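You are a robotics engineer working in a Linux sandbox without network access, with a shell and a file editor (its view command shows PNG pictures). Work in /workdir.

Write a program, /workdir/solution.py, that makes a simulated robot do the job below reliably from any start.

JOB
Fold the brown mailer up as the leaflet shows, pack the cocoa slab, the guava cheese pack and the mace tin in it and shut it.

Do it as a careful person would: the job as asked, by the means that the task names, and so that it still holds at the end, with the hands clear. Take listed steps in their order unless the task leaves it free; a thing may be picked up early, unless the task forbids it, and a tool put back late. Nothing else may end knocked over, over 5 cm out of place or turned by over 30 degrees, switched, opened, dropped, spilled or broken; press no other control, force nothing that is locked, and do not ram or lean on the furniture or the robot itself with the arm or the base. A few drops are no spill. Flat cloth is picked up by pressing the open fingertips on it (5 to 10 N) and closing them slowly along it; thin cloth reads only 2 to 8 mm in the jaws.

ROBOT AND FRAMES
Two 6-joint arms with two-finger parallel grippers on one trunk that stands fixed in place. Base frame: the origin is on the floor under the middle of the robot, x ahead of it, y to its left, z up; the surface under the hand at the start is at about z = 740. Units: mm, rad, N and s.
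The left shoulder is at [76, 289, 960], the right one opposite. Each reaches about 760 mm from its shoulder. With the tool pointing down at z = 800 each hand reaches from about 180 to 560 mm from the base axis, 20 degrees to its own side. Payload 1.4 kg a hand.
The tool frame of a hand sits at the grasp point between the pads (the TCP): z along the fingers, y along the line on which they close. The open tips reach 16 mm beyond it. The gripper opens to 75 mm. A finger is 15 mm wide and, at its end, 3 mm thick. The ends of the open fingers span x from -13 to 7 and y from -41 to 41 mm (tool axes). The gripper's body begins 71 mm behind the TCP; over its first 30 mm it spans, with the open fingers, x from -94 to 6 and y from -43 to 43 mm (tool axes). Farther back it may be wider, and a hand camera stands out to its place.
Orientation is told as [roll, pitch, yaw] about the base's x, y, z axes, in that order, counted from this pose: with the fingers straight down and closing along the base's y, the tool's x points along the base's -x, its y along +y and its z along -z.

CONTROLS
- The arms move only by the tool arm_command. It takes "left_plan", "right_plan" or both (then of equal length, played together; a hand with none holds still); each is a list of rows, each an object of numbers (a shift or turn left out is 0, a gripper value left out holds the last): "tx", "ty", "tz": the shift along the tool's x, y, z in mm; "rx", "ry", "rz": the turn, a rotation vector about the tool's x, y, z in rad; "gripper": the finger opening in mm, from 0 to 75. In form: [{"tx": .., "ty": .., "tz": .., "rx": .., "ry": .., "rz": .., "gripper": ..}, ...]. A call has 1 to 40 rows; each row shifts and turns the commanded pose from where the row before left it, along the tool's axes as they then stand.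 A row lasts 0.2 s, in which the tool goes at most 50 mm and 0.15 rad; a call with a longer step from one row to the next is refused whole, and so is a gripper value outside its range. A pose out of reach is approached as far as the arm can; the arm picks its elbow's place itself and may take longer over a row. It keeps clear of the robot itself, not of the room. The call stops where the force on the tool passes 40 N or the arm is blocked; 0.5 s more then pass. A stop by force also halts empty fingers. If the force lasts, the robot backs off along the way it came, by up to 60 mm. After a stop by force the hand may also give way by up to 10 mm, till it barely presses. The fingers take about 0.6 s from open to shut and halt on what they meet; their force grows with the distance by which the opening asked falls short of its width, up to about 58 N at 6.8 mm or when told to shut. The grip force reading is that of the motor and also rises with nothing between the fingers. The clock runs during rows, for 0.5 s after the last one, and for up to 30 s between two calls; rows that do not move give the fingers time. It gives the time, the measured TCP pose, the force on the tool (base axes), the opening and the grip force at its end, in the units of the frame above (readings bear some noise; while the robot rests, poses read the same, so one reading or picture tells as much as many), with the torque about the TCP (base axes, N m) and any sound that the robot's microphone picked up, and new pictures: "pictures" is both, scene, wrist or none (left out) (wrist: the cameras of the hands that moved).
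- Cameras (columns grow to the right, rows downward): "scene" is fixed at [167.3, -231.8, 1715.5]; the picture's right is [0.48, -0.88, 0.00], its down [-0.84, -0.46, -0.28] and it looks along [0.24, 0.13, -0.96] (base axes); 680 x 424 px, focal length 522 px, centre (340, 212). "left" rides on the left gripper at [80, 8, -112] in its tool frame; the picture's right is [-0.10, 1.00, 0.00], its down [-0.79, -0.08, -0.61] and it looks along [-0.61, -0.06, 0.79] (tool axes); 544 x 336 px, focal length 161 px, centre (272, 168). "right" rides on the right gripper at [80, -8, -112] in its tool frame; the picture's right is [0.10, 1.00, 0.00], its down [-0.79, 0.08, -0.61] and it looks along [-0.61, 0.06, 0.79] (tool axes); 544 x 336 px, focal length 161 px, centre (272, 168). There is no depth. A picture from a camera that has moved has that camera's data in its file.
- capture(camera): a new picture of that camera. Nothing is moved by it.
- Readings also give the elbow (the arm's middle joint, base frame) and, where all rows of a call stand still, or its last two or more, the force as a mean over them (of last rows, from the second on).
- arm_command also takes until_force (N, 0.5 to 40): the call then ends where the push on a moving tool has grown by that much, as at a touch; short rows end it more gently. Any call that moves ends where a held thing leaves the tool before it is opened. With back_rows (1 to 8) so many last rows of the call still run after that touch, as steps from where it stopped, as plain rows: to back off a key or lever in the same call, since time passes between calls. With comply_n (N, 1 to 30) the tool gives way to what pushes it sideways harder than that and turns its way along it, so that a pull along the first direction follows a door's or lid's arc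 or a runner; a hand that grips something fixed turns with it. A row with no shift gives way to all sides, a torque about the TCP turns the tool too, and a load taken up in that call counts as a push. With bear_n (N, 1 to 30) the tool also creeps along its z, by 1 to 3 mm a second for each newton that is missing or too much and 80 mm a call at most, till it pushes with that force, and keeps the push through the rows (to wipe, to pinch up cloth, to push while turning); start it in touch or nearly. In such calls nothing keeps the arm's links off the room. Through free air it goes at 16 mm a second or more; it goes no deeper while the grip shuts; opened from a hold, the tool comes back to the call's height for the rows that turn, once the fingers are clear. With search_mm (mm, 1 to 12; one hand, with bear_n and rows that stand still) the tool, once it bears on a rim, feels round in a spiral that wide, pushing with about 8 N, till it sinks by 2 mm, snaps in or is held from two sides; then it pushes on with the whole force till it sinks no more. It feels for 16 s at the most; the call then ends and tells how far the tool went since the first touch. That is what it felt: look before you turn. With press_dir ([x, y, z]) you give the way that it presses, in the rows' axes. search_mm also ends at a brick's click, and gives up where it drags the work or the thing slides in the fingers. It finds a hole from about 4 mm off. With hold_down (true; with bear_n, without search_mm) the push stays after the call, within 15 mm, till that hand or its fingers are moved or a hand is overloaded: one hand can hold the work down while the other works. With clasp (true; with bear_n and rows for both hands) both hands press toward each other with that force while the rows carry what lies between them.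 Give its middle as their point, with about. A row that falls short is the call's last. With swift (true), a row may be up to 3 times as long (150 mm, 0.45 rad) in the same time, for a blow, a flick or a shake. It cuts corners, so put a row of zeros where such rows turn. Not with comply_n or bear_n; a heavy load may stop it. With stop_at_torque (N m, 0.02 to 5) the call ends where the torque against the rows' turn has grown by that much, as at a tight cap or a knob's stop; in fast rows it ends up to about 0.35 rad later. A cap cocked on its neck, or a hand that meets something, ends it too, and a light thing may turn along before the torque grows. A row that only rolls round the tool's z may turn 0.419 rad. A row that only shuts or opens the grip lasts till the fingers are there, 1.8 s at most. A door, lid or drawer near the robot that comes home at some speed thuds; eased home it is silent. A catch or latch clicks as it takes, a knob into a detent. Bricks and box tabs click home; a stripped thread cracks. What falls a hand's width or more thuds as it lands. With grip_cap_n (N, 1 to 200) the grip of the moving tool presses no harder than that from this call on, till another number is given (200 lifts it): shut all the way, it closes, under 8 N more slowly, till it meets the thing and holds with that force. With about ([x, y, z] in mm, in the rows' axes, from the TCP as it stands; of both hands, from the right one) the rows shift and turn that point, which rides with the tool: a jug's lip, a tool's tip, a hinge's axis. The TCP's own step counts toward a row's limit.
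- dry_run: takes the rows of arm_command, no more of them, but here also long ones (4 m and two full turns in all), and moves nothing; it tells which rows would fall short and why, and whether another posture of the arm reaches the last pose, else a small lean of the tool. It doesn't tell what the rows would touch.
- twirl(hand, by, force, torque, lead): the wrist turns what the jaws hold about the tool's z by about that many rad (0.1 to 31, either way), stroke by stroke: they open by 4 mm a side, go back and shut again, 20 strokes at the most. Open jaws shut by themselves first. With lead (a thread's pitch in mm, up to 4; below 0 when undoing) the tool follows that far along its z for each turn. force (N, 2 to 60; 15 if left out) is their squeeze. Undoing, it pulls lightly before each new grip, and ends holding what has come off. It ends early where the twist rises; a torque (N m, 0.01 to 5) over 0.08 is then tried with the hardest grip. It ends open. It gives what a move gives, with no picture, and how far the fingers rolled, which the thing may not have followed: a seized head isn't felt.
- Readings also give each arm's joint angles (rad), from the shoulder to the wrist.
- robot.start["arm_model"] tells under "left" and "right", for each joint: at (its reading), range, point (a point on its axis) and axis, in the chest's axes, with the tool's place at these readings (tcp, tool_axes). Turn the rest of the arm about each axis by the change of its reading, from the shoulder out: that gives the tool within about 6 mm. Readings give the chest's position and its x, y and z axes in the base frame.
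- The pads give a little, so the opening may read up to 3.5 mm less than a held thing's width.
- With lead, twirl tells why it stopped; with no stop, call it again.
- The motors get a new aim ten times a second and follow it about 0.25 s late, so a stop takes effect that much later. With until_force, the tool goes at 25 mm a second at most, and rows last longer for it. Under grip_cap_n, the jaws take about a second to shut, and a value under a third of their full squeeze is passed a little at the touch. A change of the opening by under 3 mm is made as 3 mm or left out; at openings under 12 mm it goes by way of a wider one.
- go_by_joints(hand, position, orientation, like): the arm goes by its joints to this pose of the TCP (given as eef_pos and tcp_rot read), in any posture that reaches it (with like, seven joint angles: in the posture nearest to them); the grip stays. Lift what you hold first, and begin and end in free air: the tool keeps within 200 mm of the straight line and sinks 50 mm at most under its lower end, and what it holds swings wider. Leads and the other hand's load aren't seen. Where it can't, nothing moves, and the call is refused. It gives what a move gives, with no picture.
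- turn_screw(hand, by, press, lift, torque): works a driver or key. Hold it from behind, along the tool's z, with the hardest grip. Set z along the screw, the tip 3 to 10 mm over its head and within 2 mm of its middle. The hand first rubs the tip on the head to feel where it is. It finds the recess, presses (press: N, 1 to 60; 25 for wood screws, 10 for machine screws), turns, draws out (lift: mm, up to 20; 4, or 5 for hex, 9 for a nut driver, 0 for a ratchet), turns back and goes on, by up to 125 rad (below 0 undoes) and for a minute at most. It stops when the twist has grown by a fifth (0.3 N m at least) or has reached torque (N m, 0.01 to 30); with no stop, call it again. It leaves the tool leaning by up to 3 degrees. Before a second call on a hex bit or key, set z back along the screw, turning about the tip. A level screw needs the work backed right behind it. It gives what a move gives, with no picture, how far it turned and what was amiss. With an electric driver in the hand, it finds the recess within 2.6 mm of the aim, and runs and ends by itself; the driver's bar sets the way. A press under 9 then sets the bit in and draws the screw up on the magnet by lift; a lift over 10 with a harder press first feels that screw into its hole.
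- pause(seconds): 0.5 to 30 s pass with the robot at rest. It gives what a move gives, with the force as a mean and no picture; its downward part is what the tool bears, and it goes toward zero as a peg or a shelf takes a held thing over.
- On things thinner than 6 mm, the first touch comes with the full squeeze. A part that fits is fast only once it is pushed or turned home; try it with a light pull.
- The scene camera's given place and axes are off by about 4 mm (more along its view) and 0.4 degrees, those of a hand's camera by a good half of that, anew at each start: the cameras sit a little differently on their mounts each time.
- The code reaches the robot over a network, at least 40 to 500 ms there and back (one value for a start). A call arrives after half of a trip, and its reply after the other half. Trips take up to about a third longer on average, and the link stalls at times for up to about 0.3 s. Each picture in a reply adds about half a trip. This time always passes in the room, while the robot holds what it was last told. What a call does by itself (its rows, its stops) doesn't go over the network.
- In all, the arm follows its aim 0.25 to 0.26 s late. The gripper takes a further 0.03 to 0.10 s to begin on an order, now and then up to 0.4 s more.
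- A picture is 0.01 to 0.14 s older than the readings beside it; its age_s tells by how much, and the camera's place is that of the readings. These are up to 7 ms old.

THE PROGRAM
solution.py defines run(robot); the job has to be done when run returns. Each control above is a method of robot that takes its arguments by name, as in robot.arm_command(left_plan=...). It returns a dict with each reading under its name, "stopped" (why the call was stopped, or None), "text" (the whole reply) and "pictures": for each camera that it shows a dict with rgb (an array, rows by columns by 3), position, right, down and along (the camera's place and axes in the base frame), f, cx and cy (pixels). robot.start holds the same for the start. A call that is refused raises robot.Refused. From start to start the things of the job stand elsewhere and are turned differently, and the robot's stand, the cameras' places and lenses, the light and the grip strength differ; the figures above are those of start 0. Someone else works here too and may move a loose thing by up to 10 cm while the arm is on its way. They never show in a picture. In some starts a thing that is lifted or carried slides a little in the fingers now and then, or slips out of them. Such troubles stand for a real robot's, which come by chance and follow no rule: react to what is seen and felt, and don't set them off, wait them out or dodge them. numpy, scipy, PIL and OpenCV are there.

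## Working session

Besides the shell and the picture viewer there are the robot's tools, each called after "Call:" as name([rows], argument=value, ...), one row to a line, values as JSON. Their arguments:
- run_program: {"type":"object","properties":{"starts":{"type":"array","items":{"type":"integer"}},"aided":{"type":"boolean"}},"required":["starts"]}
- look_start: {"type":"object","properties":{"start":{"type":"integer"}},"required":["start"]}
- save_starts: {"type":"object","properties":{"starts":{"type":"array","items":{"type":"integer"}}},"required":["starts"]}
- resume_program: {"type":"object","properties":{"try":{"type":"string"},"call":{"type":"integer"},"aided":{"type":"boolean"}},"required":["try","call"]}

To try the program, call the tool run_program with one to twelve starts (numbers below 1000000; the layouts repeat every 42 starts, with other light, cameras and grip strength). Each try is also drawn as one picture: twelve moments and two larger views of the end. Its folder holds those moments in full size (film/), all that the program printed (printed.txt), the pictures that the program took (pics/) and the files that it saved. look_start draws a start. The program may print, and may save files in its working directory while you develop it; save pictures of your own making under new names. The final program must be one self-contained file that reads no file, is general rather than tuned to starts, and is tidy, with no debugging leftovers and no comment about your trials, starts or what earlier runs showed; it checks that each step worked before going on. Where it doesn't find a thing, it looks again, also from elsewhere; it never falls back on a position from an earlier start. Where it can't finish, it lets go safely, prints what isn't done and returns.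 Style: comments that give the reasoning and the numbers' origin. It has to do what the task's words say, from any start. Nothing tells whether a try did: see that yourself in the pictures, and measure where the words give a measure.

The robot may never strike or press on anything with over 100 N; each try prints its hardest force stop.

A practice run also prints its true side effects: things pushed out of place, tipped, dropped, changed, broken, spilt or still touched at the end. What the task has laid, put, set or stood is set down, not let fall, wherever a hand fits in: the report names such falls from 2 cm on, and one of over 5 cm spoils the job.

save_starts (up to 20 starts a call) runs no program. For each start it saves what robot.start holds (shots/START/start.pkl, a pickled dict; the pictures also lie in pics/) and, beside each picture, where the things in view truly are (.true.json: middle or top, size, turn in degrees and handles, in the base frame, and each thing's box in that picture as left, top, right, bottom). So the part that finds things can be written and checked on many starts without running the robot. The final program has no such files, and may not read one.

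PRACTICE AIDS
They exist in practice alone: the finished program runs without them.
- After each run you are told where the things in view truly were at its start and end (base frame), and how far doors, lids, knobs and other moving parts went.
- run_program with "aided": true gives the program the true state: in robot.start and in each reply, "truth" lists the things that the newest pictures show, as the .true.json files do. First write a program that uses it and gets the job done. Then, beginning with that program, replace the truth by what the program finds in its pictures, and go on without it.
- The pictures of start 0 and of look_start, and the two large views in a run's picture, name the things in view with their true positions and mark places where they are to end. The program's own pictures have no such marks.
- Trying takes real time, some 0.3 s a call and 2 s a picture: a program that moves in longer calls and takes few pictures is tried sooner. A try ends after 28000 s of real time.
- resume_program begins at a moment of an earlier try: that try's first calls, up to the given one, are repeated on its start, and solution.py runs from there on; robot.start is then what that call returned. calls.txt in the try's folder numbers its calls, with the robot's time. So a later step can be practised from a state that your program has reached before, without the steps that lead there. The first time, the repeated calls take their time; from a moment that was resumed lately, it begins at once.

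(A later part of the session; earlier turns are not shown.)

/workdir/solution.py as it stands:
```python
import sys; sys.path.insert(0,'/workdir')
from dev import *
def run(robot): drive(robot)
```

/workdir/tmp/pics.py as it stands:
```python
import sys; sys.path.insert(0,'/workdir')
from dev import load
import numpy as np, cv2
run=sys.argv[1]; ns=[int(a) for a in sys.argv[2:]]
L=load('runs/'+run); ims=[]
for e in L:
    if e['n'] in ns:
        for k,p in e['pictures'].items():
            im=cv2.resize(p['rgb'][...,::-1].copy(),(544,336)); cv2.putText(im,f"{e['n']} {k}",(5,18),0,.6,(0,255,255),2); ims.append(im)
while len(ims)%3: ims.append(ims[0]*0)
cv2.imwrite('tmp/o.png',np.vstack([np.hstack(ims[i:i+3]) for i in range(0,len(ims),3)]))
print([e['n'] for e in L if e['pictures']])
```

Call:
run_program(starts=[192,202,203,206,208,209,185,173,172,176,204,190], aided=true)

```text
start 192: the program ran to its end; ended at 1022 s after 503 calls; force stops 0; side effects: none; picture: runs/090_start192/film.png
truly, at the start (base frame, mm): brown mailer middle [461.0, 53.0, 741.0], turned -164.0 degrees; cocoa slab middle [394.0, 343.0, 748.0], turned -167.0 degrees; brown mailer inside top [462.0, 49.0, 743.0], turned -164.0 degrees; guava cheese pack middle [367.0, 231.0, 748.0], turned -40.0 degrees; mace tin middle [391.0, -247.0, 748.0], turned -155.0 degrees; brown mailer right inner wall middle [281.0, 1.0, 741.0], turned to -0.0 degrees (shut 90.0, open 0.0); brown mailer right wall top middle [315.0, 10.0, 741.0], turned to -0.0 degrees (shut 90.0, open 0.0); brown mailer right outer wall middle [349.0, 20.0, 741.0], turned to -0.0 degrees (shut 90.0, open 0.0); brown mailer right back ear middle [385.0, -55.0, 741.0], turned to 0.0 degrees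 (shut 90.0, open 0.0); brown mailer right front ear middle [339.0, 103.0, 741.0], turned to -0.0 degrees (shut 90.0, open 0.0); brown mailer right lid wing middle [415.0, -134.0, 741.0], turned to 0.0 degrees (shut 90.0, open 0.0); brown mailer front wall middle [438.0, 133.0, 741.0], turned to 0.0 degrees (shut 90.0, open 0.0); brown mailer back wall middle [484.0, -28.0, 741.0], turned to -0.0 degrees (shut 90.0, open 0.0); brown mailer lid middle [507.0, -107.0, 741.0], turned to -0.0 degrees (shut 90.0, open 0.0); brown mailer left front ear middle [536.0, 160.0, 741.0], turned to -0.0 degrees (shut 90.0, open 0.0); brown mailer tuck flap middle [529.0, -183.0, 741.0], turned to -0.0 degrees (shut 90.0, open 0.0)
truly, at the end (base frame, mm): brown mailer left wall top middle [384.0, 90.0, 807.0], turned to 89.0 degrees (shut 90.0, open 0.0); brown mailer right wall top middle [381.0, -70.0, 807.0], turned to 89.0 degrees (shut 90.0, open 0.0); brown mailer left outer wall middle [384.0, 93.0, 774.0], turned to 89.6 degrees (shut 90.0, open 0.0); brown mailer left inner wall middle [384.0, 86.0, 775.0], turned to 90.3 degrees (shut 90.0, open 0.0); brown mailer right outer wall middle [381.0, -74.0, 774.0], turned to 89.6 degrees (shut 90.0, open 0.0); brown mailer right inner wall middle [381.0, -67.0, 775.0], turned to 90.4 degrees (shut 90.0, open 0.0); brown mailer lid middle [383.0, 10.0, 804.0], turned to 91.5 degrees (shut 90.0, open 0.0); brown mailer front wall middle [331.0, 11.0, 774.0], turned to 89.2 degrees (shut 90.0, open 0.0); brown mailer tuck flap middle [334.0, 11.0, 773.0], turned to 88.1 degrees (shut 90.0, open 0.0); brown mailer back wall middle [434.0, 9.0, 774.0], turned to 91.2 degrees (shut 90.0, open 0.0)
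truly, parts that move: brown mailer right inner wall turns from 90 (shut) to 0 (open) degrees: -0 at the start, -0 to 113 on the way, 90.4 at the end; brown mailer right wall top turns from 90 (shut) to 0 (open) degrees: -0 at the start, -0 to 98.1 on the way, 89 at the end; brown mailer right outer wall turns from 90 (shut) to 0 (open) degrees: -0 at the start, -0 to 90.4 on the way, 89.6 at the end; brown mailer right back ear turns from 90 (shut) to 0 (open) degrees: 0 at the start, -33.1 to 165.3 on the way, 89.5 at the end; brown mailer right front ear turns from 90 (shut) to 0 (open) degrees: -0 at the start, -57.2 to 141.1 on the way, 89.4 at the end; brown mailer right lid wing turns from 90 (shut) to 0 (open) degrees: 0 at the start, 0 to 172 on the way, 95.1 at the end; brown mailer front wall turns from 90 (shut) to 0 (open) degrees: 0 at the start, 0 to 154.6 on the way, 89.2 at the end; brown mailer back wall turns from 90 (shut) to 0 (open) degrees: -0 at the start, -0 to 149.5 on the way, 91.2 at the end
   294 lock_side/squeeze_side/stroke_side STOP row 3 (left hand): the held thing left the tool; the commanded pose is 
0@0[] 1@50[1,1,1] 2@80[5] 3@157[3] 4@198[2] 5@233[1] 6@242[1,1,1] 7@322[1,1,1] 8@377[1] 9@391[1] 10@405[1] 11@419[1] 12@436[1] 13@453[1,1] DONE n=503 1021s real 1620s

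start 202: the program ran to its end; ended at 968 s after 453 calls; force stops 0; side effects: none; picture: runs/090_start202/film.png
truly, at the start (base frame, mm): brown mailer middle [341.0, 49.0, 741.0], turned -81.0 degrees; cocoa slab middle [543.0, 255.0, 748.0], turned -61.0 degrees; brown mailer inside top [345.0, 50.0, 743.0], turned -81.0 degrees; guava cheese pack middle [552.0, 411.0, 748.0], turned -31.0 degrees; mace tin middle [595.0, -233.0, 748.0], turned -163.0 degrees; brown mailer right front ear middle [276.0, -65.0, 741.0], turned to -0.0 degrees (shut 90.0, open 0.0); brown mailer right outer wall middle [359.0, -65.0, 741.0], turned to -0.0 degrees (shut 90.0, open 0.0); brown mailer right wall top middle [365.0, -101.0, 741.0], turned to -0.0 degrees (shut 90.0, open 0.0); brown mailer front wall middle [259.0, 36.0, 741.0], turned to 0.0 degrees (shut 90.0, open 0.0); brown mailer right inner wall middle [370.0, -135.0, 741.0], turned to -0.0 degrees (shut 90.0, open 0.0); brown mailer right back ear middle [439.0, -39.0, 741.0], turned to 0.0 degrees (shut 90.0, open 0.0); brown mailer back wall middle [425.0, 62.0, 741.0], turned to -0.0 degrees (shut 90.0, open 0.0); brown mailer left front ear middle [244.0, 138.0, 741.0], turned to -0.0 degrees (shut 90.0, open 0.0); brown mailer left outer wall middle [324.0, 164.0, 741.0], turned to -0.0 degrees (shut 90.0, open 0.0); brown mailer right lid wing middle [520.0, -20.0, 741.0], turned to 0.0 degrees (shut 90.0, open 0.0); brown mailer left back ear middle [407.0, 163.0, 741.0], turned to 0.0 degrees (shut 90.0, open 0.0)
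truly, at the end (base frame, mm): brown mailer middle [409.0, 7.0, 741.0], turned -89.0 degrees; brown mailer left wall top middle [408.0, 88.0, 807.0], turned to 89.5 degrees (shut 90.0, open 0.0); brown mailer right wall top middle [411.0, -73.0, 807.0], turned to 87.0 degrees (shut 90.0, open 0.0); brown mailer left outer wall middle [407.0, 91.0, 774.0], turned to 89.6 degrees (shut 90.0, open 0.0); brown mailer left inner wall middle [408.0, 84.0, 775.0], turned to 89.9 degrees (shut 90.0, open 0.0); brown mailer right outer wall middle [411.0, -76.0, 774.0], turned to 89.6 degrees (shut 90.0, open 0.0); brown mailer right inner wall middle [411.0, -69.0, 775.0], turned to 92.3 degrees (shut 90.0, open 0.0); brown mailer lid middle [410.0, 7.0, 804.0], turned to 91.5 degrees (shut 90.0, open 0.0); brown mailer front wall middle [357.0, 6.0, 774.0], turned to 89.2 degrees (shut 90.0, open 0.0)
truly, parts that move: brown mailer right front ear turns from 90 (shut) to 0 (open) degrees: -0 at the start, -56.5 to 142.1 on the way, 89.4 at the end; brown mailer right outer wall turns from 90 (shut) to 0 (open) degrees: -0 at the start, -0 to 90.4 on the way, 89.6 at the end; brown mailer right wall top turns from 90 (shut) to 0 (open) degrees: -0 at the start, -0 to 98.1 on the way, 87 at the end; brown mailer front wall turns from 90 (shut) to 0 (open) degrees: 0 at the start, 0 to 154.4 on the way, 89.2 at the end; brown mailer right inner wall turns from 90 (shut) to 0 (open) degrees: -0 at the start, -0 to 110.8 on the way, 92.3 at the end; brown mailer right back ear turns from 90 (shut) to 0 (open) degrees: 0 at the start, -33.1 to 161.6 on the way, 89.5 at the end; brown mailer back wall turns from 90 (shut) to 0 (open) degrees: -0 at the start, -0 to 149.5 on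 the way, 91.2 at the end; brown mailer left front ear turns from 90 (shut) to 0 (open) degrees: -0 at the start, -56.5 to 139.9 on the way, 89.4 at the end
   58 set_aside STOP row 11 (left hand): the held thing left the tool; the commanded pose is
   59 let_go STOP row 1 (left hand): the held thing left the tool; the commanded pose is 
   236 insist/lock_side/right_back STOP row 17 (left hand): the arm was blocked; the commanded pose is now the 
0@0[] 1@50[0,2,1] 2@87[2] 3@135[2] 4@163[2] 5@198[1] 6@207[1,1,2] 7@278[1,1,1] 8@326[1] 9@340[1] 10@354[1] 11@368[1] 12@385[1] 13@402[1,1] DONE n=453 967s real 1464s

start 203: the program ran to its end; ended at 1066 s after 482 calls; force stops 0; side effects: none; picture: runs/090_start203/film.png
truly, at the start (base frame, mm): brown mailer middle [491.0, -168.0, 741.0], turned 44.0 degrees; cocoa slab middle [563.0, 426.0, 748.0], turned -103.0 degrees; brown mailer inside top [489.0, -166.0, 743.0], turned 44.0 degrees; guava cheese pack middle [587.0, 198.0, 748.0], turned -150.0 degrees; mace tin middle [495.0, -403.0, 748.0], turned -118.0 degrees; brown mailer left lid wing middle [307.0, -117.0, 741.0], turned to 0.0 degrees (shut 90.0, open 0.0); brown mailer left back ear middle [360.0, -181.0, 741.0], turned to 0.0 degrees (shut 90.0, open 0.0); brown mailer lid middle [375.0, -49.0, 741.0], turned to -0.0 degrees (shut 90.0, open 0.0); brown mailer left wall top middle [383.0, -275.0, 741.0], turned to -0.0 degrees (shut 90.0, open 0.0); brown mailer left outer wall middle [409.0, -250.0, 741.0], turned to -0.0 degrees (shut 90.0, open 0.0); brown mailer back wall middle [432.0, -108.0, 741.0], turned to -0.0 degrees (shut 90.0, open 0.0); brown mailer left inner wall middle [358.0, -299.0, 741.0],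 turned to -0.0 degrees (shut 90.0, open 0.0); brown mailer tuck flap middle [320.0, 7.0, 741.0], turned to -0.0 degrees (shut 90.0, open 0.0); brown mailer left front ear middle [476.0, -299.0, 741.0], turned to -0.0 degrees (shut 90.0, open 0.0); brown mailer right lid wing middle [444.0, 17.0, 741.0], turned to 0.0 degrees (shut 90.0, open 0.0); brown mailer right back ear middle [507.0, -38.0, 741.0], turned to 0.0 degrees (shut 90.0, open 0.0)
truly, at the end (base frame, mm): brown mailer right wall top middle [400.0, -88.0, 806.0], turned to 91.9 degrees (shut 90.0, open 0.0); brown mailer left wall top middle [412.0, 72.0, 807.0], turned to 88.7 degrees (shut 90.0, open 0.0); brown mailer right outer wall middle [400.0, -91.0, 774.0], turned to 89.6 degrees (shut 90.0, open 0.0); brown mailer left outer wall middle [412.0, 76.0, 774.0], turned to 89.6 degrees (shut 90.0, open 0.0); brown mailer right inner wall middle [400.0, -84.0, 775.0], turned to 87.4 degrees (shut 90.0, open 0.0); brown mailer left inner wall middle [412.0, 68.0, 775.0], turned to 90.7 degrees (shut 90.0, open 0.0); brown mailer lid middle [406.0, -8.0, 804.0], turned to 91.5 degrees (shut 90.0, open 0.0); brown mailer front wall middle [354.0, -4.0, 774.0], turned to 89.2 degrees (shut 90.0, open 0.0)
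truly, parts that move: brown mailer left lid wing turns from 90 (shut) to 0 (open) degrees: 0 at the start, 0 to 172 on the way, 95.3 at the end; brown mailer left back ear turns from 90 (shut) to 0 (open) degrees: 0 at the start, -29.4 to 155.2 on the way, 89.5 at the end; brown mailer lid turns from 90 (shut) to 0 (open) degrees: -0 at the start, -9.8 to 91.5 on the way, 91.5 at the end; brown mailer left wall top turns from 90 (shut) to 0 (open) degrees: -0 at the start, -0 to 99.1 on the way, 88.7 at the end; brown mailer left outer wall turns from 90 (shut) to 0 (open) degrees: -0 at the start, -0 to 90.4 on the way, 89.6 at the end; brown mailer back wall turns from 90 (shut) to 0 (open) degrees: -0 at the start, -0 to 148.6 on the way, 91.1 at the end; brown mailer left inner wall turns from 90 (shut) to 0 (open) degrees: -0 at the start, -0 to 110.8 on the way, 90.7 at the end; brown mailer tuck flap turns from 90 (shut) to 0 (open) degrees: -0 at the start, -0.4 to 127.2 on the way, 88.1 at the end
   255 approach/look/travel STOP row 6 (left hand): the arm was blocked; the commanded pose is now the m
0@0[] 1@50[0,0,1] 2@60[7] 3@153[2] 4@181[2] 5@216[1] 6@225[1,1,2] 7@301[1,1,1] 8@356[1] 9@370[1] 10@384[1] 11@398[1] 12@415[1] 13@432[1,1] DONE n=482 1065s real 1632s

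start 206: the program ran to its end; ended at 1038 s after 493 calls; force stops 0; side effects: none; picture: runs/090_start206/film.png
truly, at the start (base frame, mm): brown mailer middle [456.0, 106.0, 741.0], turned -179.0 degrees; cocoa slab middle [336.0, 235.0, 748.0], turned 34.0 degrees; brown mailer inside top [456.0, 102.0, 743.0], turned -179.0 degrees; guava cheese pack middle [394.0, 431.0, 748.0], turned -116.0 degrees; mace tin middle [413.0, -268.0, 748.0], turned 81.0 degrees; brown mailer right front ear middle [351.0, 185.0, 741.0], turned to -0.0 degrees (shut 90.0, open 0.0); brown mailer right lid wing middle [364.0, -63.0, 741.0], turned to 0.0 degrees (shut 90.0, open 0.0); brown mailer right back ear middle [355.0, 20.0, 741.0], turned to 0.0 degrees (shut 90.0, open 0.0); brown mailer right wall top middle [304.0, 102.0, 741.0], turned to -0.0 degrees (shut 90.0, open 0.0); brown mailer right outer wall middle [340.0, 103.0, 741.0], turned to -0.0 degrees (shut 90.0, open 0.0); brown mailer right inner wall middle [269.0, 101.0, 741.0], turned to -0.0 degrees (shut 90.0, open 0.0); brown mailer front wall middle [453.0, 189.0, 741.0], turned to 0.0 degrees (shut 90.0, open 0.0); brown mailer lid middle [460.0, -61.0, 741.0], turned to -0.0 degrees (shut 90.0, open 0.0); brown mailer back wall middle [458.0, 21.0, 741.0], turned to -0.0 degrees (shut 90.0, open 0.0); brown mailer tuck flap middle [462.0, -139.0, 741.0], turned to -0.0 degrees (shut 90.0, open 0.0); brown mailer left front ear middle [556.0, 191.0, 741.0], turned to -0.0 degrees (shut 90.0, open 0.0)
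truly, at the end (base frame, mm): brown mailer middle [395.0, 7.0, 741.0], turned -90.0 degrees; brown mailer left wall top middle [395.0, 87.0, 807.0], turned to 89.0 degrees (shut 90.0, open 0.0); brown mailer right wall top middle [395.0, -73.0, 807.0], turned to 90.0 degrees (shut 90.0, open 0.0); brown mailer left outer wall middle [395.0, 91.0, 774.0], turned to 89.6 degrees (shut 90.0, open 0.0); brown mailer left inner wall middle [395.0, 84.0, 775.0], turned to 90.4 degrees (shut 90.0, open 0.0); brown mailer right outer wall middle [395.0, -76.0, 774.0], turned to 89.6 degrees (shut 90.0, open 0.0); brown mailer right inner wall middle [395.0, -69.0, 775.0], turned to 89.3 degrees (shut 90.0, open 0.0); brown mailer lid middle [395.0, 7.0, 804.0], turned to 91.5 degrees (shut 90.0, open 0.0); brown mailer front wall middle [343.0, 7.0, 774.0], turned to 89.2 degrees (shut 90.0, open 0.0)
truly, parts that move: brown mailer right front ear turns from 90 (shut) to 0 (open) degrees: -0 at the start, -57.5 to 142.9 on the way, 89.4 at the end; brown mailer right lid wing turns from 90 (shut) to 0 (open) degrees: 0 at the start, 0 to 172 on the way, 95.2 at the end; brown mailer right back ear turns from 90 (shut) to 0 (open) degrees: 0 at the start, -39 to 164.5 on the way, 89.5 at the end; brown mailer right wall top turns from 90 (shut) to 0 (open) degrees: -0 at the start, -0 to 98.2 on the way, 90 at the end; brown mailer right outer wall turns from 90 (shut) to 0 (open) degrees: -0 at the start, -0 to 90.4 on the way, 89.6 at the end; brown mailer right inner wall turns from 90 (shut) to 0 (open) degrees: -0 at the start, -0 to 112.1 on the way, 89.3 at the end; brown mailer front wall turns from 90 (shut) to 0 (open) degrees: 0 at the start, 0 to 154.7 on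 the way, 89.2 at the end; brown mailer lid turns from 90 (shut) to 0 (open) degrees: -0 at the start, -8.7 to 91.5 on the way, 91.5 at the end
0@0[] 1@50[0,1,1] 2@70[8] 3@172[3] 4@213[2] 5@248[1] 6@257[1,1,1] 7@310[1,1,1] 8@362[1] 9@376[1] 10@390[2] 11@409[1] 12@426[1] 13@443[1,1] DONE n=493 1037s real 1585s

start 208: the program ran to its end; ended at 1194 s after 474 calls; force stops 0; side effects: none; picture: runs/090_start208/film.png
truly, at the start (base frame, mm): brown mailer middle [386.0, -57.0, 741.0], turned -61.0 degrees; cocoa slab middle [393.0, 323.0, 748.0], turned -151.0 degrees; brown mailer inside top [389.0, -55.0, 743.0], turned -61.0 degrees; guava cheese pack middle [305.0, 199.0, 748.0], turned 107.0 degrees; mace tin middle [365.0, -352.0, 748.0], turned 178.0 degrees; brown mailer front wall middle [312.0, -98.0, 741.0], turned to 0.0 degrees (shut 90.0, open 0.0); brown mailer right front ear middle [363.0, -187.0, 741.0], turned to -0.0 degrees (shut 90.0, open 0.0); brown mailer left inner wall middle [295.0, 106.0, 741.0], turned to -0.0 degrees (shut 90.0, open 0.0); brown mailer left wall top middle [312.0, 75.0, 741.0], turned to -0.0 degrees (shut 90.0, open 0.0); brown mailer left outer wall middle [329.0, 44.0, 741.0], turned to -0.0 degrees (shut 90.0, open 0.0); brown mailer right outer wall middle [442.0, -159.0, 741.0], turned to -0.0 degrees (shut 90.0, open 0.0); brown mailer left back ear middle [408.0, 72.0, 741.0], turned to 0.0 degrees (shut 90.0, open 0.0); brown mailer left front ear middle [264.0, -8.0, 741.0], turned to -0.0 degrees (shut 90.0, open 0.0); brown mailer right wall top middle [459.0, -190.0, 741.0], turned to -0.0 degrees (shut 90.0, open 0.0); brown mailer right inner wall middle [476.0, -221.0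, 741.0], turned to -0.0 degrees (shut 90.0, open 0.0); brown mailer left lid wing middle [484.0, 107.0, 741.0], turned to 0.0 degrees (shut 90.0, open 0.0)
truly, at the end (base frame, mm): brown mailer middle [391.0, 6.0, 741.0], turned -89.0 degrees; brown mailer left wall top middle [390.0, 86.0, 806.0], turned to 91.2 degrees (shut 90.0, open 0.0); brown mailer right wall top middle [392.0, -75.0, 806.0], turned to 94.7 degrees (shut 90.0, open 0.0); brown mailer left outer wall middle [390.0, 89.0, 774.0], turned to 89.6 degrees (shut 90.0, open 0.0); brown mailer left inner wall middle [390.0, 82.0, 775.0], turned to 88.2 degrees (shut 90.0, open 0.0); brown mailer right outer wall middle [392.0, -78.0, 774.0], turned to 89.6 degrees (shut 90.0, open 0.0); brown mailer right inner wall middle [392.0, -71.0, 774.0], turned to 84.7 degrees (shut 90.0, open 0.0); brown mailer lid middle [391.0, 6.0, 804.0], turned to 91.5 degrees (shut 90.0, open 0.0); brown mailer front wall middle [339.0, 5.0, 774.0], turned to 89.2 degrees (shut 90.0, open 0.0); brown mailer back wall middle [442.0, 6.0, 774.0], turned to 91.1 degrees (shut 90.0, open 0.0)
truly, parts that move: brown mailer front wall turns from 90 (shut) to 0 (open) degrees: 0 at the start, 0 to 156 on the way, 89.2 at the end; brown mailer right front ear turns from 90 (shut) to 0 (open) degrees: -0 at the start, -61.8 to 142.1 on the way, 89.5 at the end; brown mailer left inner wall turns from 90 (shut) to 0 (open) degrees: -0 at the start, -0 to 111.8 on the way, 88.2 at the end; brown mailer left wall top turns from 90 (shut) to 0 (open) degrees: -0 at the start, -0 to 98.8 on the way, 91.2 at the end; brown mailer left outer wall turns from 90 (shut) to 0 (open) degrees: -0 at the start, -0 to 90.4 on the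 way, 89.6 at the end; brown mailer right outer wall turns from 90 (shut) to 0 (open) degrees: -0 at the start, -0 to 90.4 on the way, 89.6 at the end; brown mailer left back ear turns from 90 (shut) to 0 (open) degrees: 0 at the start, -44.3 to 161.1 on the way, 89.5 at the end; brown mailer left front ear turns from 90 (shut) to 0 (open) degrees: -0 at the start, -61.8 to 138.7 on the way, 89.4 at the end
   256 lock_side/squeeze_side/stroke_side STOP row 4 (left hand): the held thing left the tool; the commanded pose is 
   451 insist/tuck/follow STOP row 2 (right hand): the held thing left the tool; the commanded pose is
0@0[] 1@50[0,1,2] 2@74[2] 3@122[3] 4@162[2] 5@197[1] 6@206[1,1,1] 7@267[1,1,3] 8@346[1] 9@360[1] 10@374[1] 11@388[1] 12@405[1] 13@422[1,1] DONE n=474 1192s real 1818s

start 209: the program ran to its end; ended at 1002 s after 441 calls; force stops 0; side effects: none; picture: runs/090_start209/film.png
truly, at the start (base frame, mm): brown mailer middle [371.0, -78.0, 741.0], turned -92.0 degrees; cocoa slab middle [296.0, 317.0, 748.0], turned -12.0 degrees; brown mailer inside top [375.0, -78.0, 743.0], turned -92.0 degrees; guava cheese pack middle [549.0, 151.0, 748.0], turned -49.0 degrees; mace tin middle [508.0, -287.0, 748.0], turned -35.0 degrees; brown mailer left inner wall middle [377.0, 109.0, 741.0], turned to -0.0 degrees (shut 90.0, open 0.0); brown mailer left wall top middle [376.0, 74.0, 741.0], turned to -0.0 degrees (shut 90.0, open 0.0); brown mailer left front ear middle [292.0, 27.0, 741.0], turned to -0.0 degrees (shut 90.0, open 0.0); brown mailer left outer wall middle [375.0, 38.0, 741.0], turned to -0.0 degrees (shut 90.0, open 0.0); brown mailer right front ear middle [286.0, -178.0, 741.0], turned to -0.0 degrees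 (shut 90.0, open 0.0); brown mailer front wall middle [288.0, -75.0, 741.0], turned to 0.0 degrees (shut 90.0, open 0.0); brown mailer right outer wall middle [368.0, -194.0, 741.0], turned to -0.0 degrees (shut 90.0, open 0.0); brown mailer left back ear middle [457.0, 22.0, 741.0], turned to 0.0 degrees (shut 90.0, open 0.0); brown mailer right wall top middle [367.0, -230.0, 741.0], turned to -0.0 degrees (shut 90.0, open 0.0); brown mailer right inner wall middle [366.0, -265.0, 741.0], turned to -0.0 degrees (shut 90.0, open 0.0); brown mailer right back ear middle [451.0, -183.0, 741.0], turned to 0.0 degrees (shut 90.0, open 0.0)
truly, at the end (base frame, mm): brown mailer right wall top middle [401.0, -81.0, 807.0], turned to 88.0 degrees (shut 90.0, open 0.0); brown mailer left wall top middle [409.0, 79.0, 807.0], turned to 88.7 degrees (shut 90.0, open 0.0); brown mailer right outer wall middle [401.0, -84.0, 774.0], turned to 89.6 degrees (shut 90.0, open 0.0); brown mailer right inner wall middle [401.0, -77.0, 775.0], turned to 91.4 degrees (shut 90.0, open 0.0); brown mailer left outer wall middle [409.0, 83.0, 774.0], turned to 89.6 degrees (shut 90.0, open 0.0); brown mailer left inner wall middle [409.0, 76.0, 775.0], turned to 90.6 degrees (shut 90.0, open 0.0); brown mailer lid middle [405.0, -1.0, 804.0], turned to 91.5 degrees (shut 90.0, open 0.0); brown mailer front wall middle [353.0, 2.0, 774.0], turned to 89.2 degrees (shut 90.0, open 0.0); brown mailer back wall middle [456.0, -3.0, 774.0], turned to 91.2 degrees (shut 90.0, open 0.0)
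truly, parts that move: brown mailer left inner wall turns from 90 (shut) to 0 (open) degrees: -0 at the start, -0 to 110.2 on the way, 90.6 at the end; brown mailer left wall top turns from 90 (shut) to 0 (open) degrees: -0 at the start, -0 to 98.8 on the way, 88.7 at the end; brown mailer left front ear turns from 90 (shut) to 0 (open) degrees: -0 at the start, -58 to 140.5 on the way, 89.4 at the end; brown mailer left outer wall turns from 90 (shut) to 0 (open) degrees: -0 at the start, -0 to 90.4 on the way, 89.6 at the end; brown mailer right front ear turns from 90 (shut) to 0 (open) degrees: -0 at the start, -58 to 139 on the way, 89.4 at the end; brown mailer front wall turns from 90 (shut) to 0 (open) degrees: 0 at the start, 0 to 154.8 on the way, 89.2 at the end; brown mailer right outer wall turns from 90 (shut) to 0 (open) degrees: -0 at the start, -0 to 90.4 on the way, 89.6 at the end; brown mailer left back ear turns from 90 (shut) to 0 (open) degrees: 0 at the start, -31.3 to 172 on the way, 89.5 at the end
0@0[] 1@50[1,1,1] 2@80[2] 3@128[3] 4@168[2] 5@203[1] 6@212[1,1,1] 7@266[1,1,1] 8@314[1] 9@328[1] 10@342[1] 11@356[1] 12@374[1] 13@391[1,1] DONE n=441 1001s real 1466s

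start 185: the program ran to its end; ended at 1102 s after 481 calls; force stops 0; side effects: none; picture: runs/090_start185/film.png
truly, at the start (base frame, mm): brown mailer middle [465.0, -12.0, 741.0], turned 110.0 degrees; cocoa slab middle [260.0, 277.0, 748.0], turned 129.0 degrees; brown mailer inside top [461.0, -14.0, 743.0], turned 110.0 degrees; guava cheese pack middle [307.0, 136.0, 748.0], turned 61.0 degrees; mace tin middle [533.0, -421.0, 748.0], turned -3.0 degrees; brown mailer left lid wing middle [341.0, -158.0, 741.0], turned to 0.0 degrees (shut 90.0, open 0.0); brown mailer right back ear middle [353.0, 57.0, 741.0], turned to 0.0 degrees (shut 90.0, open 0.0); brown mailer right lid wing middle [277.0, 22.0, 741.0], turned to 0.0 degrees (shut 90.0, open 0.0); brown mailer left back ear middle [422.0, -137.0, 741.0], turned to 0.0 degrees (shut 90.0, open 0.0); brown mailer right wall top middle [414.0, 131.0, 741.0], turned to -0.0 degrees (shut 90.0, open 0.0); brown mailer right inner wall middle [403.0, 164.0, 741.0], turned to -0.0 degrees (shut 90.0, open 0.0); brown mailer right outer wall middle [426.0, 97.0, 741.0], turned to -0.0 degrees (shut 90.0, open 0.0); brown mailer lid middle [308.0, -68.0, 741.0], turned to -0.0 degrees (shut 90.0, open 0.0); brown mailer tuck flap middle [234.0, -95.0, 741.0], turned to -0.0 degrees (shut 90.0, open 0.0); brown mailer back wall middle [386.0, -41.0, 741.0], turned to -0.0 degrees (shut 90.0, open 0.0); brown mailer left outer wall middle [504.0, -122.0, 741.0], turned to -0.0 degrees (shut 90.0, open 0.0)
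truly, at the end (base frame, mm): brown mailer right wall top middle [389.0, -85.0, 806.0], turned to 92.7 degrees (shut 90.0, open 0.0); brown mailer left wall top middle [389.0, 75.0, 807.0], turned to 88.3 degrees (shut 90.0, open 0.0); brown mailer right outer wall middle [389.0, -89.0, 774.0], turned to 89.6 degrees (shut 90.0, open 0.0); brown mailer left outer wall middle [389.0, 79.0, 774.0], turned to 89.6 degrees (shut 90.0, open 0.0); brown mailer right inner wall middle [389.0, -81.0, 775.0], turned to 86.6 degrees (shut 90.0, open 0.0); brown mailer left inner wall middle [389.0, 71.0, 775.0], turned to 91.1 degrees (shut 90.0, open 0.0); brown mailer lid middle [389.0, -5.0, 804.0], turned to 91.5 degrees (shut 90.0, open 0.0); brown mailer front wall middle [337.0, -5.0, 774.0], turned to 89.2 degrees (shut 90.0, open 0.0)
truly, parts that move: brown mailer left lid wing turns from 90 (shut) to 0 (open) degrees: 0 at the start, 0 to 172 on the way, 95.3 at the end; brown mailer right back ear turns from 90 (shut) to 0 (open) degrees: 0 at the start, -47.5 to 159.4 on the way, 89.5 at the end; brown mailer right lid wing turns from 90 (shut) to 0 (open) degrees: 0 at the start, 0 to 172 on the way, 95.2 at the end; brown mailer left back ear turns from 90 (shut) to 0 (open) degrees: 0 at the start, -47.5 to 165.3 on the way, 89.5 at the end; brown mailer right wall top turns from 90 (shut) to 0 (open) degrees: -0 at the start, -0 to 98.8 on the way, 92.7 at the end; brown mailer right inner wall turns from 90 (shut) to 0 (open) degrees: -0 at the start, -0 to 111 on the way, 86.6 at the end; brown mailer right outer wall turns from 90 (shut) to 0 (open) degrees: -0 at the start, -0 to 90.4 on the way, 89.6 at the end; brown mailer lid turns from 90 (shut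) to 0 (open) degrees: -0 at the start, -9.1 to 91.5 on the way, 91.5 at the end
0@0[] 1@50[0,2,1] 2@74[8] 3@176[2] 4@204[2] 5@239[1] 6@248[1,1,1] 7@304[1,1,1] 8@355[1] 9@369[1] 10@383[1] 11@397[1] 12@414[1] 13@431[1,1] DONE n=481 1101s real 1649s

start 173: the program ran to its end; ended at 1002 s after 483 calls; force stops 0; side effects: none; picture: runs/090_start173/film.png
truly, at the start (base frame, mm): brown mailer middle [371.0, -16.0, 741.0], turned 51.0 degrees; cocoa slab middle [250.0, 339.0, 748.0], turned -5.0 degrees; brown mailer inside top [368.0, -13.0, 743.0], turned 51.0 degrees; guava cheese pack middle [475.0, 363.0, 748.0], turned -154.0 degrees; mace tin middle [483.0, -195.0, 748.0], turned 32.0 degrees; brown mailer left outer wall middle [298.0, -106.0, 741.0], turned to -0.0 degrees (shut 90.0, open 0.0); brown mailer left wall top middle [275.0, -134.0, 741.0], turned to -0.0 degrees (shut 90.0, open 0.0); brown mailer left front ear middle [370.0, -147.0, 741.0], turned to -0.0 degrees (shut 90.0, open 0.0); brown mailer left back ear middle [242.0, -43.0, 741.0], turned to 0.0 degrees (shut 90.0, open 0.0); brown mailer left inner wall middle [253.0, -161.0, 741.0], turned to -0.0 degrees (shut 90.0, open 0.0); brown mailer right lid wing middle [302.0, 163.0, 741.0], turned to 0.0 degrees (shut 90.0, open 0.0); brown mailer front wall middle [436.0, -68.0, 741.0], turned to 0.0 degrees (shut 90.0, open 0.0); brown mailer back wall middle [305.0, 37.0, 741.0], turned to -0.0 degrees (shut 90.0, open 0.0); brown mailer right back ear middle [371.0, 116.0, 741.0], turned to 0.0 degrees (shut 90.0, open 0.0); brown mailer left lid wing middle [181.0, 15.0, 741.0], turned to 0.0 degrees (shut 90.0, open 0.0); brown mailer lid middle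 [241.0, 89.0, 741.0], turned to -0.0 degrees (shut 90.0, open 0.0)
truly, at the end (base frame, mm): brown mailer left wall top middle [408.0, 78.0, 807.0], turned to 87.9 degrees (shut 90.0, open 0.0); brown mailer right wall top middle [401.0, -82.0, 807.0], turned to 88.2 degrees (shut 90.0, open 0.0); brown mailer left outer wall middle [408.0, 82.0, 774.0], turned to 89.6 degrees (shut 90.0, open 0.0); brown mailer right outer wall middle [401.0, -85.0, 774.0], turned to 89.6 degrees (shut 90.0, open 0.0); brown mailer left inner wall middle [408.0, 74.0, 775.0], turned to 91.4 degrees (shut 90.0, open 0.0); brown mailer right inner wall middle [401.0, -78.0, 775.0], turned to 91.1 degrees (shut 90.0, open 0.0); brown mailer lid middle [405.0, -2.0, 804.0], turned to 91.5 degrees (shut 90.0, open 0.0); brown mailer front wall middle [352.0, 0.0, 774.0], turned to 89.2 degrees (shut 90.0, open 0.0)
truly, parts that move: brown mailer left outer wall turns from 90 (shut) to 0 (open) degrees: -0 at the start, -0 to 90.4 on the way, 89.6 at the end; brown mailer left wall top turns from 90 (shut) to 0 (open) degrees: -0 at the start, -0 to 99.2 on the way, 87.9 at the end; brown mailer left front ear turns from 90 (shut) to 0 (open) degrees: -0 at the start, -67 to 139.1 on the way, 89.4 at the end; brown mailer left back ear turns from 90 (shut) to 0 (open) degrees: 0 at the start, -32.8 to 155.5 on the way, 89.5 at the end; brown mailer left inner wall turns from 90 (shut) to 0 (open) degrees: -0 at the start, -0 to 110.3 on the way, 91.4 at the end; brown mailer right lid wing turns from 90 (shut) to 0 (open) degrees: 0 at the start, 0 to 172 on the way, 95.5 at the end; brown mailer front wall turns from 90 (shut) to 0 (open) degrees: 0 at the start, 0 to 157.6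 on the way, 89.2 at the end; brown mailer back wall turns from 90 (shut) to 0 (open) degrees: -0 at the start, -0 to 149.4 on the way, 91.2 at the end
0@0[] 1@50[0,1,2] 2@74[7] 3@167[3] 4@208[2] 5@243[1] 6@252[1,1,1] 7@309[1,1,1] 8@357[1] 9@371[1] 10@385[1] 11@399[1] 12@416[1] 13@433[1,1] DONE n=483 1002s real 1536s

start 172: the program ran to its end; ended at 964 s after 466 calls; force stops 0; side effects: none; picture: runs/090_start172/film.png
truly, at the start (base frame, mm): brown mailer middle [426.0, -34.0, 741.0], turned -170.0 degrees; cocoa slab middle [237.0, 364.0, 748.0], turned -80.0 degrees; brown mailer inside top [427.0, -38.0, 743.0], turned -170.0 degrees; guava cheese pack middle [218.0, 274.0, 748.0], turned -3.0 degrees; mace tin middle [353.0, -364.0, 748.0], turned -51.0 degrees; brown mailer right front ear middle [311.0, 29.0, 741.0], turned to -0.0 degrees (shut 90.0, open 0.0); brown mailer front wall middle [411.0, 48.0, 741.0], turned to 0.0 degrees (shut 90.0, open 0.0); brown mailer right outer wall middle [312.0, -54.0, 741.0], turned to -0.0 degrees (shut 90.0, open 0.0); brown mailer right wall top middle [276.0, -60.0, 741.0], turned to -0.0 degrees (shut 90.0, open 0.0); brown mailer right inner wall middle [242.0, -66.0, 741.0], turned to -0.0 degrees (shut 90.0, open 0.0); brown mailer right back ear middle [339.0, -133.0, 741.0], turned to 0.0 degrees (shut 90.0, open 0.0); brown mailer left front ear middle [513.0, 65.0, 741.0], turned to -0.0 degrees (shut 90.0, open 0.0); brown mailer right lid wing middle [360.0, -214.0, 741.0], turned to 0.0 degrees (shut 90.0, open 0.0); brown mailer back wall middle [441.0, -117.0, 741.0], turned to -0.0 degrees (shut 90.0, open 0.0); brown mailer left outer wall middle [540.0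, -14.0, 741.0], turned to -0.0 degrees (shut 90.0, open 0.0); brown mailer lid middle [455.0, -198.0, 741.0], turned to -0.0 degrees (shut 90.0, open 0.0)
truly, at the end (base frame, mm): brown mailer left wall top middle [398.0, 84.0, 807.0], turned to 88.0 degrees (shut 90.0, open 0.0); brown mailer right wall top middle [382.0, -75.0, 806.0], turned to 91.7 degrees (shut 90.0, open 0.0); brown mailer left outer wall middle [399.0, 88.0, 774.0], turned to 89.6 degrees (shut 90.0, open 0.0); brown mailer left inner wall middle [398.0, 81.0, 775.0], turned to 91.4 degrees (shut 90.0, open 0.0); brown mailer right outer wall middle [382.0, -78.0, 774.0], turned to 89.6 degrees (shut 90.0, open 0.0); brown mailer right inner wall middle [382.0, -71.0, 775.0], turned to 87.6 degrees (shut 90.0, open 0.0); brown mailer right lid wing middle [385.0, -65.0, 781.0], turned to 95.3 degrees (shut 90.0, open 0.0); brown mailer lid middle [391.0, 5.0, 804.0], turned to 91.5 degrees (shut 90.0, open 0.0); brown mailer front wall middle [339.0, 10.0, 774.0], turned to 89.2 degrees (shut 90.0, open 0.0)
truly, parts that move: brown mailer right front ear turns from 90 (shut) to 0 (open) degrees: -0 at the start, -63 to 140.7 on the way, 89.4 at the end; brown mailer front wall turns from 90 (shut) to 0 (open) degrees: 0 at the start, 0 to 156.4 on the way, 89.2 at the end; brown mailer right outer wall turns from 90 (shut) to 0 (open) degrees: -0 at the start, -0 to 90.4 on the way, 89.6 at the end; brown mailer right wall top turns from 90 (shut) to 0 (open) degrees: -0 at the start, -0 to 98.9 on the way, 91.7 at the end; brown mailer right inner wall turns from 90 (shut) to 0 (open) degrees: -0 at the start, -0 to 110.2 on the way, 87.6 at the end; brown mailer right back ear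 turns from 90 (shut) to 0 (open) degrees: 0 at the start, -30 to 170.9 on the way, 89.5 at the end; brown mailer left front ear turns from 90 (shut) to 0 (open) degrees: -0 at the start, -63 to 139.7 on the way, 89.4 at the end; brown mailer right lid wing turns from 90 (shut) to 0 (open) degrees: 0 at the start, 0 to 172 on the way, 95.3 at the end
0@0[] 1@53[0,0,1] 2@63[7] 3@156[2] 4@184[2] 5@220[1] 6@229[1,1,1] 7@283[1,1,1] 8@340[1] 9@354[1] 10@368[1] 11@382[1] 12@399[1] 13@416[1,1] DONE n=466 963s real 1483s

start 176: the program ran to its end; ended at 947 s after 440 calls; force stops 0; side effects: none; picture: runs/090_start176/film.png
truly, at the start (base frame, mm): brown mailer middle [307.0, 55.0, 741.0], turned -107.0 degrees; cocoa slab middle [229.0, 371.0, 748.0], turned -114.0 degrees; brown mailer inside top [311.0, 53.0, 743.0], turned -107.0 degrees; guava cheese pack middle [324.0, 327.0, 748.0], turned 153.0 degrees; mace tin middle [404.0, -181.0, 748.0], turned 87.0 degrees; brown mailer right outer wall middle [273.0, -56.0, 741.0], turned to -0.0 degrees (shut 90.0, open 0.0); brown mailer right front ear middle [198.0, -19.0, 741.0], turned to -0.0 degrees (shut 90.0, open 0.0); brown mailer front wall middle [227.0, 79.0, 741.0], turned to 0.0 degrees (shut 90.0, open 0.0); brown mailer right wall top middle [263.0, -91.0, 741.0], turned to -0.0 degrees (shut 90.0, open 0.0); brown mailer right back ear middle [356.0, -68.0, 741.0], turned to 0.0 degrees (shut 90.0, open 0.0); brown mailer back wall middle [388.0, 30.0, 741.0], turned to -0.0 degrees (shut 90.0, open 0.0); brown mailer left inner wall middle [362.0, 233.0, 741.0], turned to -0.0 degrees (shut 90.0, open 0.0); brown mailer right inner wall middle [252.0, -124.0,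 741.0], turned to -0.0 degrees (shut 90.0, open 0.0); brown mailer left front ear middle [258.0, 177.0, 741.0], turned to -0.0 degrees (shut 90.0, open 0.0); brown mailer left wall top middle [352.0, 200.0, 741.0], turned to -0.0 degrees (shut 90.0, open 0.0); brown mailer left outer wall middle [341.0, 165.0, 741.0], turned to -0.0 degrees (shut 90.0, open 0.0)
truly, at the end (base frame, mm): brown mailer left wall top middle [377.0, 82.0, 807.0], turned to 88.1 degrees (shut 90.0, open 0.0); brown mailer right wall top middle [377.0, -78.0, 806.0], turned to 92.7 degrees (shut 90.0, open 0.0); brown mailer left outer wall middle [377.0, 85.0, 774.0], turned to 89.6 degrees (shut 90.0, open 0.0); brown mailer right outer wall middle [377.0, -82.0, 774.0], turned to 89.6 degrees (shut 90.0, open 0.0); brown mailer left inner wall middle [377.0, 78.0, 775.0], turned to 91.3 degrees (shut 90.0, open 0.0); brown mailer right inner wall middle [377.0, -75.0, 775.0], turned to 86.6 degrees (shut 90.0, open 0.0); brown mailer lid middle [377.0, 2.0, 804.0], turned to 91.5 degrees (shut 90.0, open 0.0); brown mailer front wall middle [325.0, 2.0, 774.0], turned to 89.2 degrees (shut 90.0, open 0.0); leaflet middle [727.0, 146.0, 873.0], turned -82.0 degrees
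truly, parts that move: brown mailer right outer wall turns from 90 (shut) to 0 (open) degrees: -0 at the start, -0 to 90.4 on the way, 89.6 at the end; brown mailer right front ear turns from 90 (shut) to 0 (open) degrees: -0 at the start, -52.5 to 138.2 on the way, 89.4 at the end; brown mailer front wall turns from 90 (shut) to 0 (open) degrees: 0 at the start, 0 to 153.2 on the way, 89.2 at the end; brown mailer right wall top turns from 90 (shut) to 0 (open) degrees: -0 at the start, -0 to 98.7 on the way, 92.7 at the end; brown mailer right back ear turns from 90 (shut) to 0 (open) degrees: 0 at the start, -49.6 to 164.1 on the way, 89.5 at the end; brown mailer back wall turns from 90 (shut) to 0 (open) degrees: -0 at the start, -0 to 153.7 on the way, 91.2 at the end; brown mailer left inner wall turns from 90 (shut) to 0 (open) degrees: -0 at the start, -0 to 112.1 on the way, 91.3 at the end; brown mailer right inner wall turns from 90 (shut) to 0 (open) degrees: -0 at the start, -0 to 110.9 on the way, 86.6 at the end
   1 survey/travel CLIP left  row 7: would meet the other arm; short by 22.0 mm and 0.0 rad)
   2 survey/travel/settle CLIP left  row 2: would meet the other arm; short by 8.0 mm and 0.0 rad)
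0@0[] 1@52[1,1,1] 2@82[2] 3@130[2] 4@158[2] 5@197[1] 6@206[1,1,1] 7@262[1,1,1] 8@314[1] 9@328[1] 10@342[1] 11@356[1] 12@373[1] 13@390[1,1] DONE n=440 947s real 1447s

start 204: the program ran to its end; ended at 176 s after 99 calls; force stops 0; side effects: none; picture: runs/090_start204/film.png
truly, at the start (base frame, mm): brown mailer middle [269.0, -56.0, 741.0], turned -138.0 degrees; cocoa slab middle [241.0, 285.0, 748.0], turned -178.0 degrees; brown mailer inside top [271.0, -59.0, 743.0], turned -138.0 degrees; guava cheese pack middle [378.0, 276.0, 748.0], turned 177.0 degrees; mace tin middle [264.0, -390.0, 748.0], turned 46.0 degrees; brown mailer left inner wall middle [408.0, 68.0, 741.0], turned to -0.0 degrees (shut 90.0, open 0.0); brown mailer left wall top middle [382.0, 45.0, 741.0], turned to -0.0 degrees (shut 90.0, open 0.0); brown mailer left front ear middle [290.0, 74.0, 741.0], turned to -0.0 degrees (shut 90.0, open 0.0); brown mailer left outer wall middle [355.0, 21.0, 741.0], turned to -0.0 degrees (shut 90.0, open 0.0); brown mailer back wall middle [324.0, -119.0, 741.0], turned to -0.0 degrees (shut 90.0, open 0.0); brown mailer right back ear middle [247.0, -186.0, 741.0], turned to 0.0 degrees (shut 90.0, open 0.0); brown mailer lid middle [379.0, -180.0, 741.0], turned to -0.0 degrees (shut 90.0, open 0.0); brown mailer right lid wing middle [307.0, -244.0, 741.0], turned to 0.0 degrees (shut 90.0, open 0.0); brown mailer right outer wall middle [182.0, -133.0, 741.0], turned to -0.0 degrees (shut 90.0, open 0.0); brown mailer right wall top middle [155.0, -157.0, 741.0], turned to -0.0 degrees (shut 90.0, open 0.0); brown mailer left back ear middle [400.0, -49.0, 741.0], turned to 0.0 degrees (shut 90.0, open 0.0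)
truly, at the end (base frame, mm): brown mailer middle [269.0, -56.0, 741.0], turned -138.0 degrees; cocoa slab middle [369.0, 397.0, 748.0], turned -162.0 degrees; brown mailer inside top [271.0, -59.0, 743.0], turned -138.0 degrees; guava cheese pack middle [461.0, 357.0, 748.0], turned -174.0 degrees; mace tin middle [264.0, -390.0, 748.0], turned 46.0 degrees; brown mailer right inner wall middle [129.0, -180.0, 741.0], turned to -0.0 degrees (shut 90.0, open 0.0); brown mailer right wall top middle [155.0, -157.0, 741.0], turned to -0.0 degrees (shut 90.0, open 0.0); brown mailer right outer wall middle [182.0, -133.0, 741.0], turned to -0.0 degrees (shut 90.0, open 0.0); brown mailer right front ear middle [137.0, -63.0, 741.0], turned to -0.0 degrees (shut 90.0, open 0.0); brown mailer right back ear middle [247.0, -186.0, 741.0], turned to 0.0 degrees (shut 90.0, open 0.0); brown mailer front wall middle [213.0, 7.0, 741.0], turned to 0.0 degrees (shut 90.0, open 0.0); brown mailer back wall middle [324.0, -119.0, 741.0], turned to -0.0 degrees (shut 90.0, open 0.0); brown mailer right lid wing middle [307.0, -244.0, 741.0], turned to 0.0 degrees (shut 90.0, open 0.0); brown mailer left inner wall middle [408.0, 68.0, 741.0], turned to -0.0 degrees (shut 90.0, open 0.0); brown mailer left front ear middle [290.0, 74.0, 741.0], turned to -0.0 degrees (shut 90.0, open 0.0); brown mailer left wall top middle [382.0, 45.0, 741.0], turned to -0.0 degrees (shut 90.0, open 0.0)
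truly, parts that move: brown mailer left inner wall turns from 90 (shut) to 0 (open) degrees: -0 at the start, -0 to -0 on the way, -0 at the end; brown mailer left wall top turns from 90 (shut) to 0 (open) degrees: -0 at the start, -0 to -0 on the way, -0 at the end; brown mailer left front ear turns from 90 (shut) to 0 (open) degrees: -0 at the start, -0 to -0 on the way, -0 at the end; brown mailer left outer wall turns from 90 (shut) to 0 (open) degrees: -0 at the start, -0 to -0 on the way, -0 at the end; brown mailer back wall turns from 90 (shut) to 0 (open) degrees: -0 at the start, -0 to -0 on the way, -0 at the end; brown mailer right back ear turns from 90 (shut) to 0 (open) degrees: 0 at the start, 0 to 0 on the way, 0 at the end; brown mailer lid turns from 90 (shut) to 0 (open) degrees: -0 at the start, -0 to -0 on the way, -0 at the end; brown mailer right lid wing turns from 90 (shut) to 0 (open) degrees: 0 at the start, 0 to 0 on the way, 0 at the end
   94 find_flat/look/travel CLIP right row 8: would meet the robot's body; short by 12.0 mm and 0.105 rad)
   95 look/travel/settle CLIP right row 1: would meet the robot's body; short by 12.0 mm and 0.122 rad)
0@0[] 1@50[0,1,1] 2@70[1] FAIL Failed the mailer is not to be seen n=99 175s real 159s

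start 190: the program ran to its end; ended at 1040 s after 445 calls; force stops 0; side effects: none; picture: runs/090_start190/film.png
truly, at the start (base frame, mm): brown mailer middle [489.0, -30.0, 741.0], turned 41.0 degrees; cocoa slab middle [651.0, 362.0, 748.0], turned 72.0 degrees; brown mailer inside top [486.0, -27.0, 743.0], turned 41.0 degrees; guava cheese pack middle [300.0, 380.0, 748.0], turned 39.0 degrees; mace tin middle [468.0, -304.0, 748.0], turned 169.0 degrees; brown mailer tuck flap middle [328.0, 154.0, 741.0], turned to -0.0 degrees (shut 90.0, open 0.0); brown mailer lid middle [379.0, 95.0, 741.0], turned to -0.0 degrees (shut 90.0, open 0.0); brown mailer left back ear middle [357.0, -35.0, 741.0], turned to 0.0 degrees (shut 90.0, open 0.0); brown mailer left inner wall middle [348.0, -153.0, 741.0], turned to -0.0 degrees (shut 90.0, open 0.0); brown mailer left wall top middle [374.0, -130.0, 741.0], turned to -0.0 degrees (shut 90.0, open 0.0); brown mailer left lid wing middle [307.0, 32.0, 741.0], turned to 0.0 degrees (shut 90.0, open 0.0); brown mailer left outer wall middle [401.0, -106.0, 741.0], turned to -0.0 degrees (shut 90.0, open 0.0); brown mailer right lid wing middle [452.0, 158.0, 741.0], turned to 0.0 degrees (shut 90.0, open 0.0); brown mailer back wall middle [434.0, 33.0, 741.0], turned to -0.0 degrees (shut 90.0, open 0.0); brown mailer left front ear middle [466.0, -160.0, 741.0], turned to -0.0 degrees (shut 90.0, open 0.0); brown mailer right back ear middle [512.0, 99.0, 741.0], turned to 0.0 degrees (shut 90.0, open 0.0)
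truly, at the end (base frame, mm): brown mailer left wall top middle [398.0, 87.0, 807.0], turned to 87.8 degrees (shut 90.0, open 0.0); brown mailer right wall top middle [395.0, -73.0, 807.0], turned to 89.5 degrees (shut 90.0, open 0.0); brown mailer left outer wall middle [398.0, 90.0, 774.0], turned to 89.6 degrees (shut 90.0, open 0.0); brown mailer left inner wall middle [398.0, 83.0, 775.0], turned to 91.6 degrees (shut 90.0, open 0.0); brown mailer left lid wing middle [400.0, 77.0, 781.0], turned to 95.4 degrees (shut 90.0, open 0.0); brown mailer right outer wall middle [395.0, -77.0, 774.0], turned to 89.6 degrees (shut 90.0, open 0.0); brown mailer right inner wall middle [395.0, -70.0, 775.0], turned to 89.9 degrees (shut 90.0, open 0.0); brown mailer lid middle [397.0, 7.0, 804.0], turned to 91.5 degrees (shut 90.0, open 0.0); brown mailer front wall middle [345.0, 8.0, 774.0], turned to 89.2 degrees (shut 90.0, open 0.0); brown mailer back wall middle [447.0, 6.0, 774.0], turned to 91.2 degrees (shut 90.0, open 0.0)
truly, parts that move: brown mailer tuck flap turns from 90 (shut) to 0 (open) degrees: -0 at the start, -0.7 to 125.5 on the way, 88.1 at the end; brown mailer lid turns from 90 (shut) to 0 (open) degrees: -0 at the start, -8.5 to 91.5 on the way, 91.5 at the end; brown mailer left back ear turns from 90 (shut) to 0 (open) degrees: 0 at the start, -34.7 to 155.2 on the way, 89.5 at the end; brown mailer left inner wall turns from 90 (shut) to 0 (open) degrees: -0 at the start, -0 to 110.7 on the way, 91.6 at the end; brown mailer left wall top turns from 90 (shut) to 0 (open) degrees: -0 at the start, -0 to 99.2 on the way, 87.8 at the end; brown mailer left lid wing turns from 90 (shut) to 0 (open) degrees: 0 at the start, 0 to 172 on the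 way, 95.4 at the end; brown mailer left outer wall turns from 90 (shut) to 0 (open) degrees: -0 at the start, -0 to 90.4 on the way, 89.6 at the end; brown mailer right lid wing turns from 90 (shut) to 0 (open) degrees: 0 at the start, 0 to 172 on the way, 95.4 at the end
0@0[] 1@50[0,1,0] 2@60[6] 3@144[2] 4@172[2] 5@207[1] 6@216[1,1,1] 7@271[1,1,1] 8@319[1] 9@333[1] 10@347[1] 11@361[1] 12@378[1] 13@395[1,1] DONE n=445 1039s real 1550s
```

```bash
cd /workdir && cp main.py solution.py; cut -c1-170 runs/090_start204/dev.txt | grep -A10 "STEP laying"; python tmp/pics.py 090_start204 73 74 89 91 93 96 | tail -c 120
```

```text
@70 132s STEP laying the blank out
@70 132s try 1: the blank could not be dragged into place
  74 see r drag/find_flat BAD 2 0.34/64 [ 0 -1  1] 
  89 see r drag/find_flat/look BAD 2 0.33/35 [0 0 1] 
  91 see r drag/find_flat/look BAD 2 0.60/36 [ 0 -2  1] 
  93 see r drag/find_flat/look BAD 2 0.34/35 [ 0 -1  1] 
  94 174s find_flat/look/travel  CLIP right row 8: would meet the robot's body; short by 12.0 mm and 0.105 rad) r[161 -35 180]g0.0
  95 175s look/travel/settle  CLIP right row 1: would meet the robot's body; short by 12.0 mm and 0.122 rad) r[162 -35 180]g0.0
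  96 see r drag/find_flat/look BAD 2 0.23/30 [-10 -10   2] 
^^^^^^^^^^^^^^^^^^^^^^^^^^^^^^^^^^^^^^^^^^^^^^^^^^^^^^^^^^^^^^^^^^^^^^^^^^^^^^^^^^^^^
  File "/workdir/dev.py", line 48, in persist
29, 31, 33, 35, 38, 40, 42, 44, 46, 48, 50, 52, 54, 62, 64, 73, 74, 77, 78, 81, 82, 85, 86, 89, 91, 93, 96, 97, 98, 99]
```

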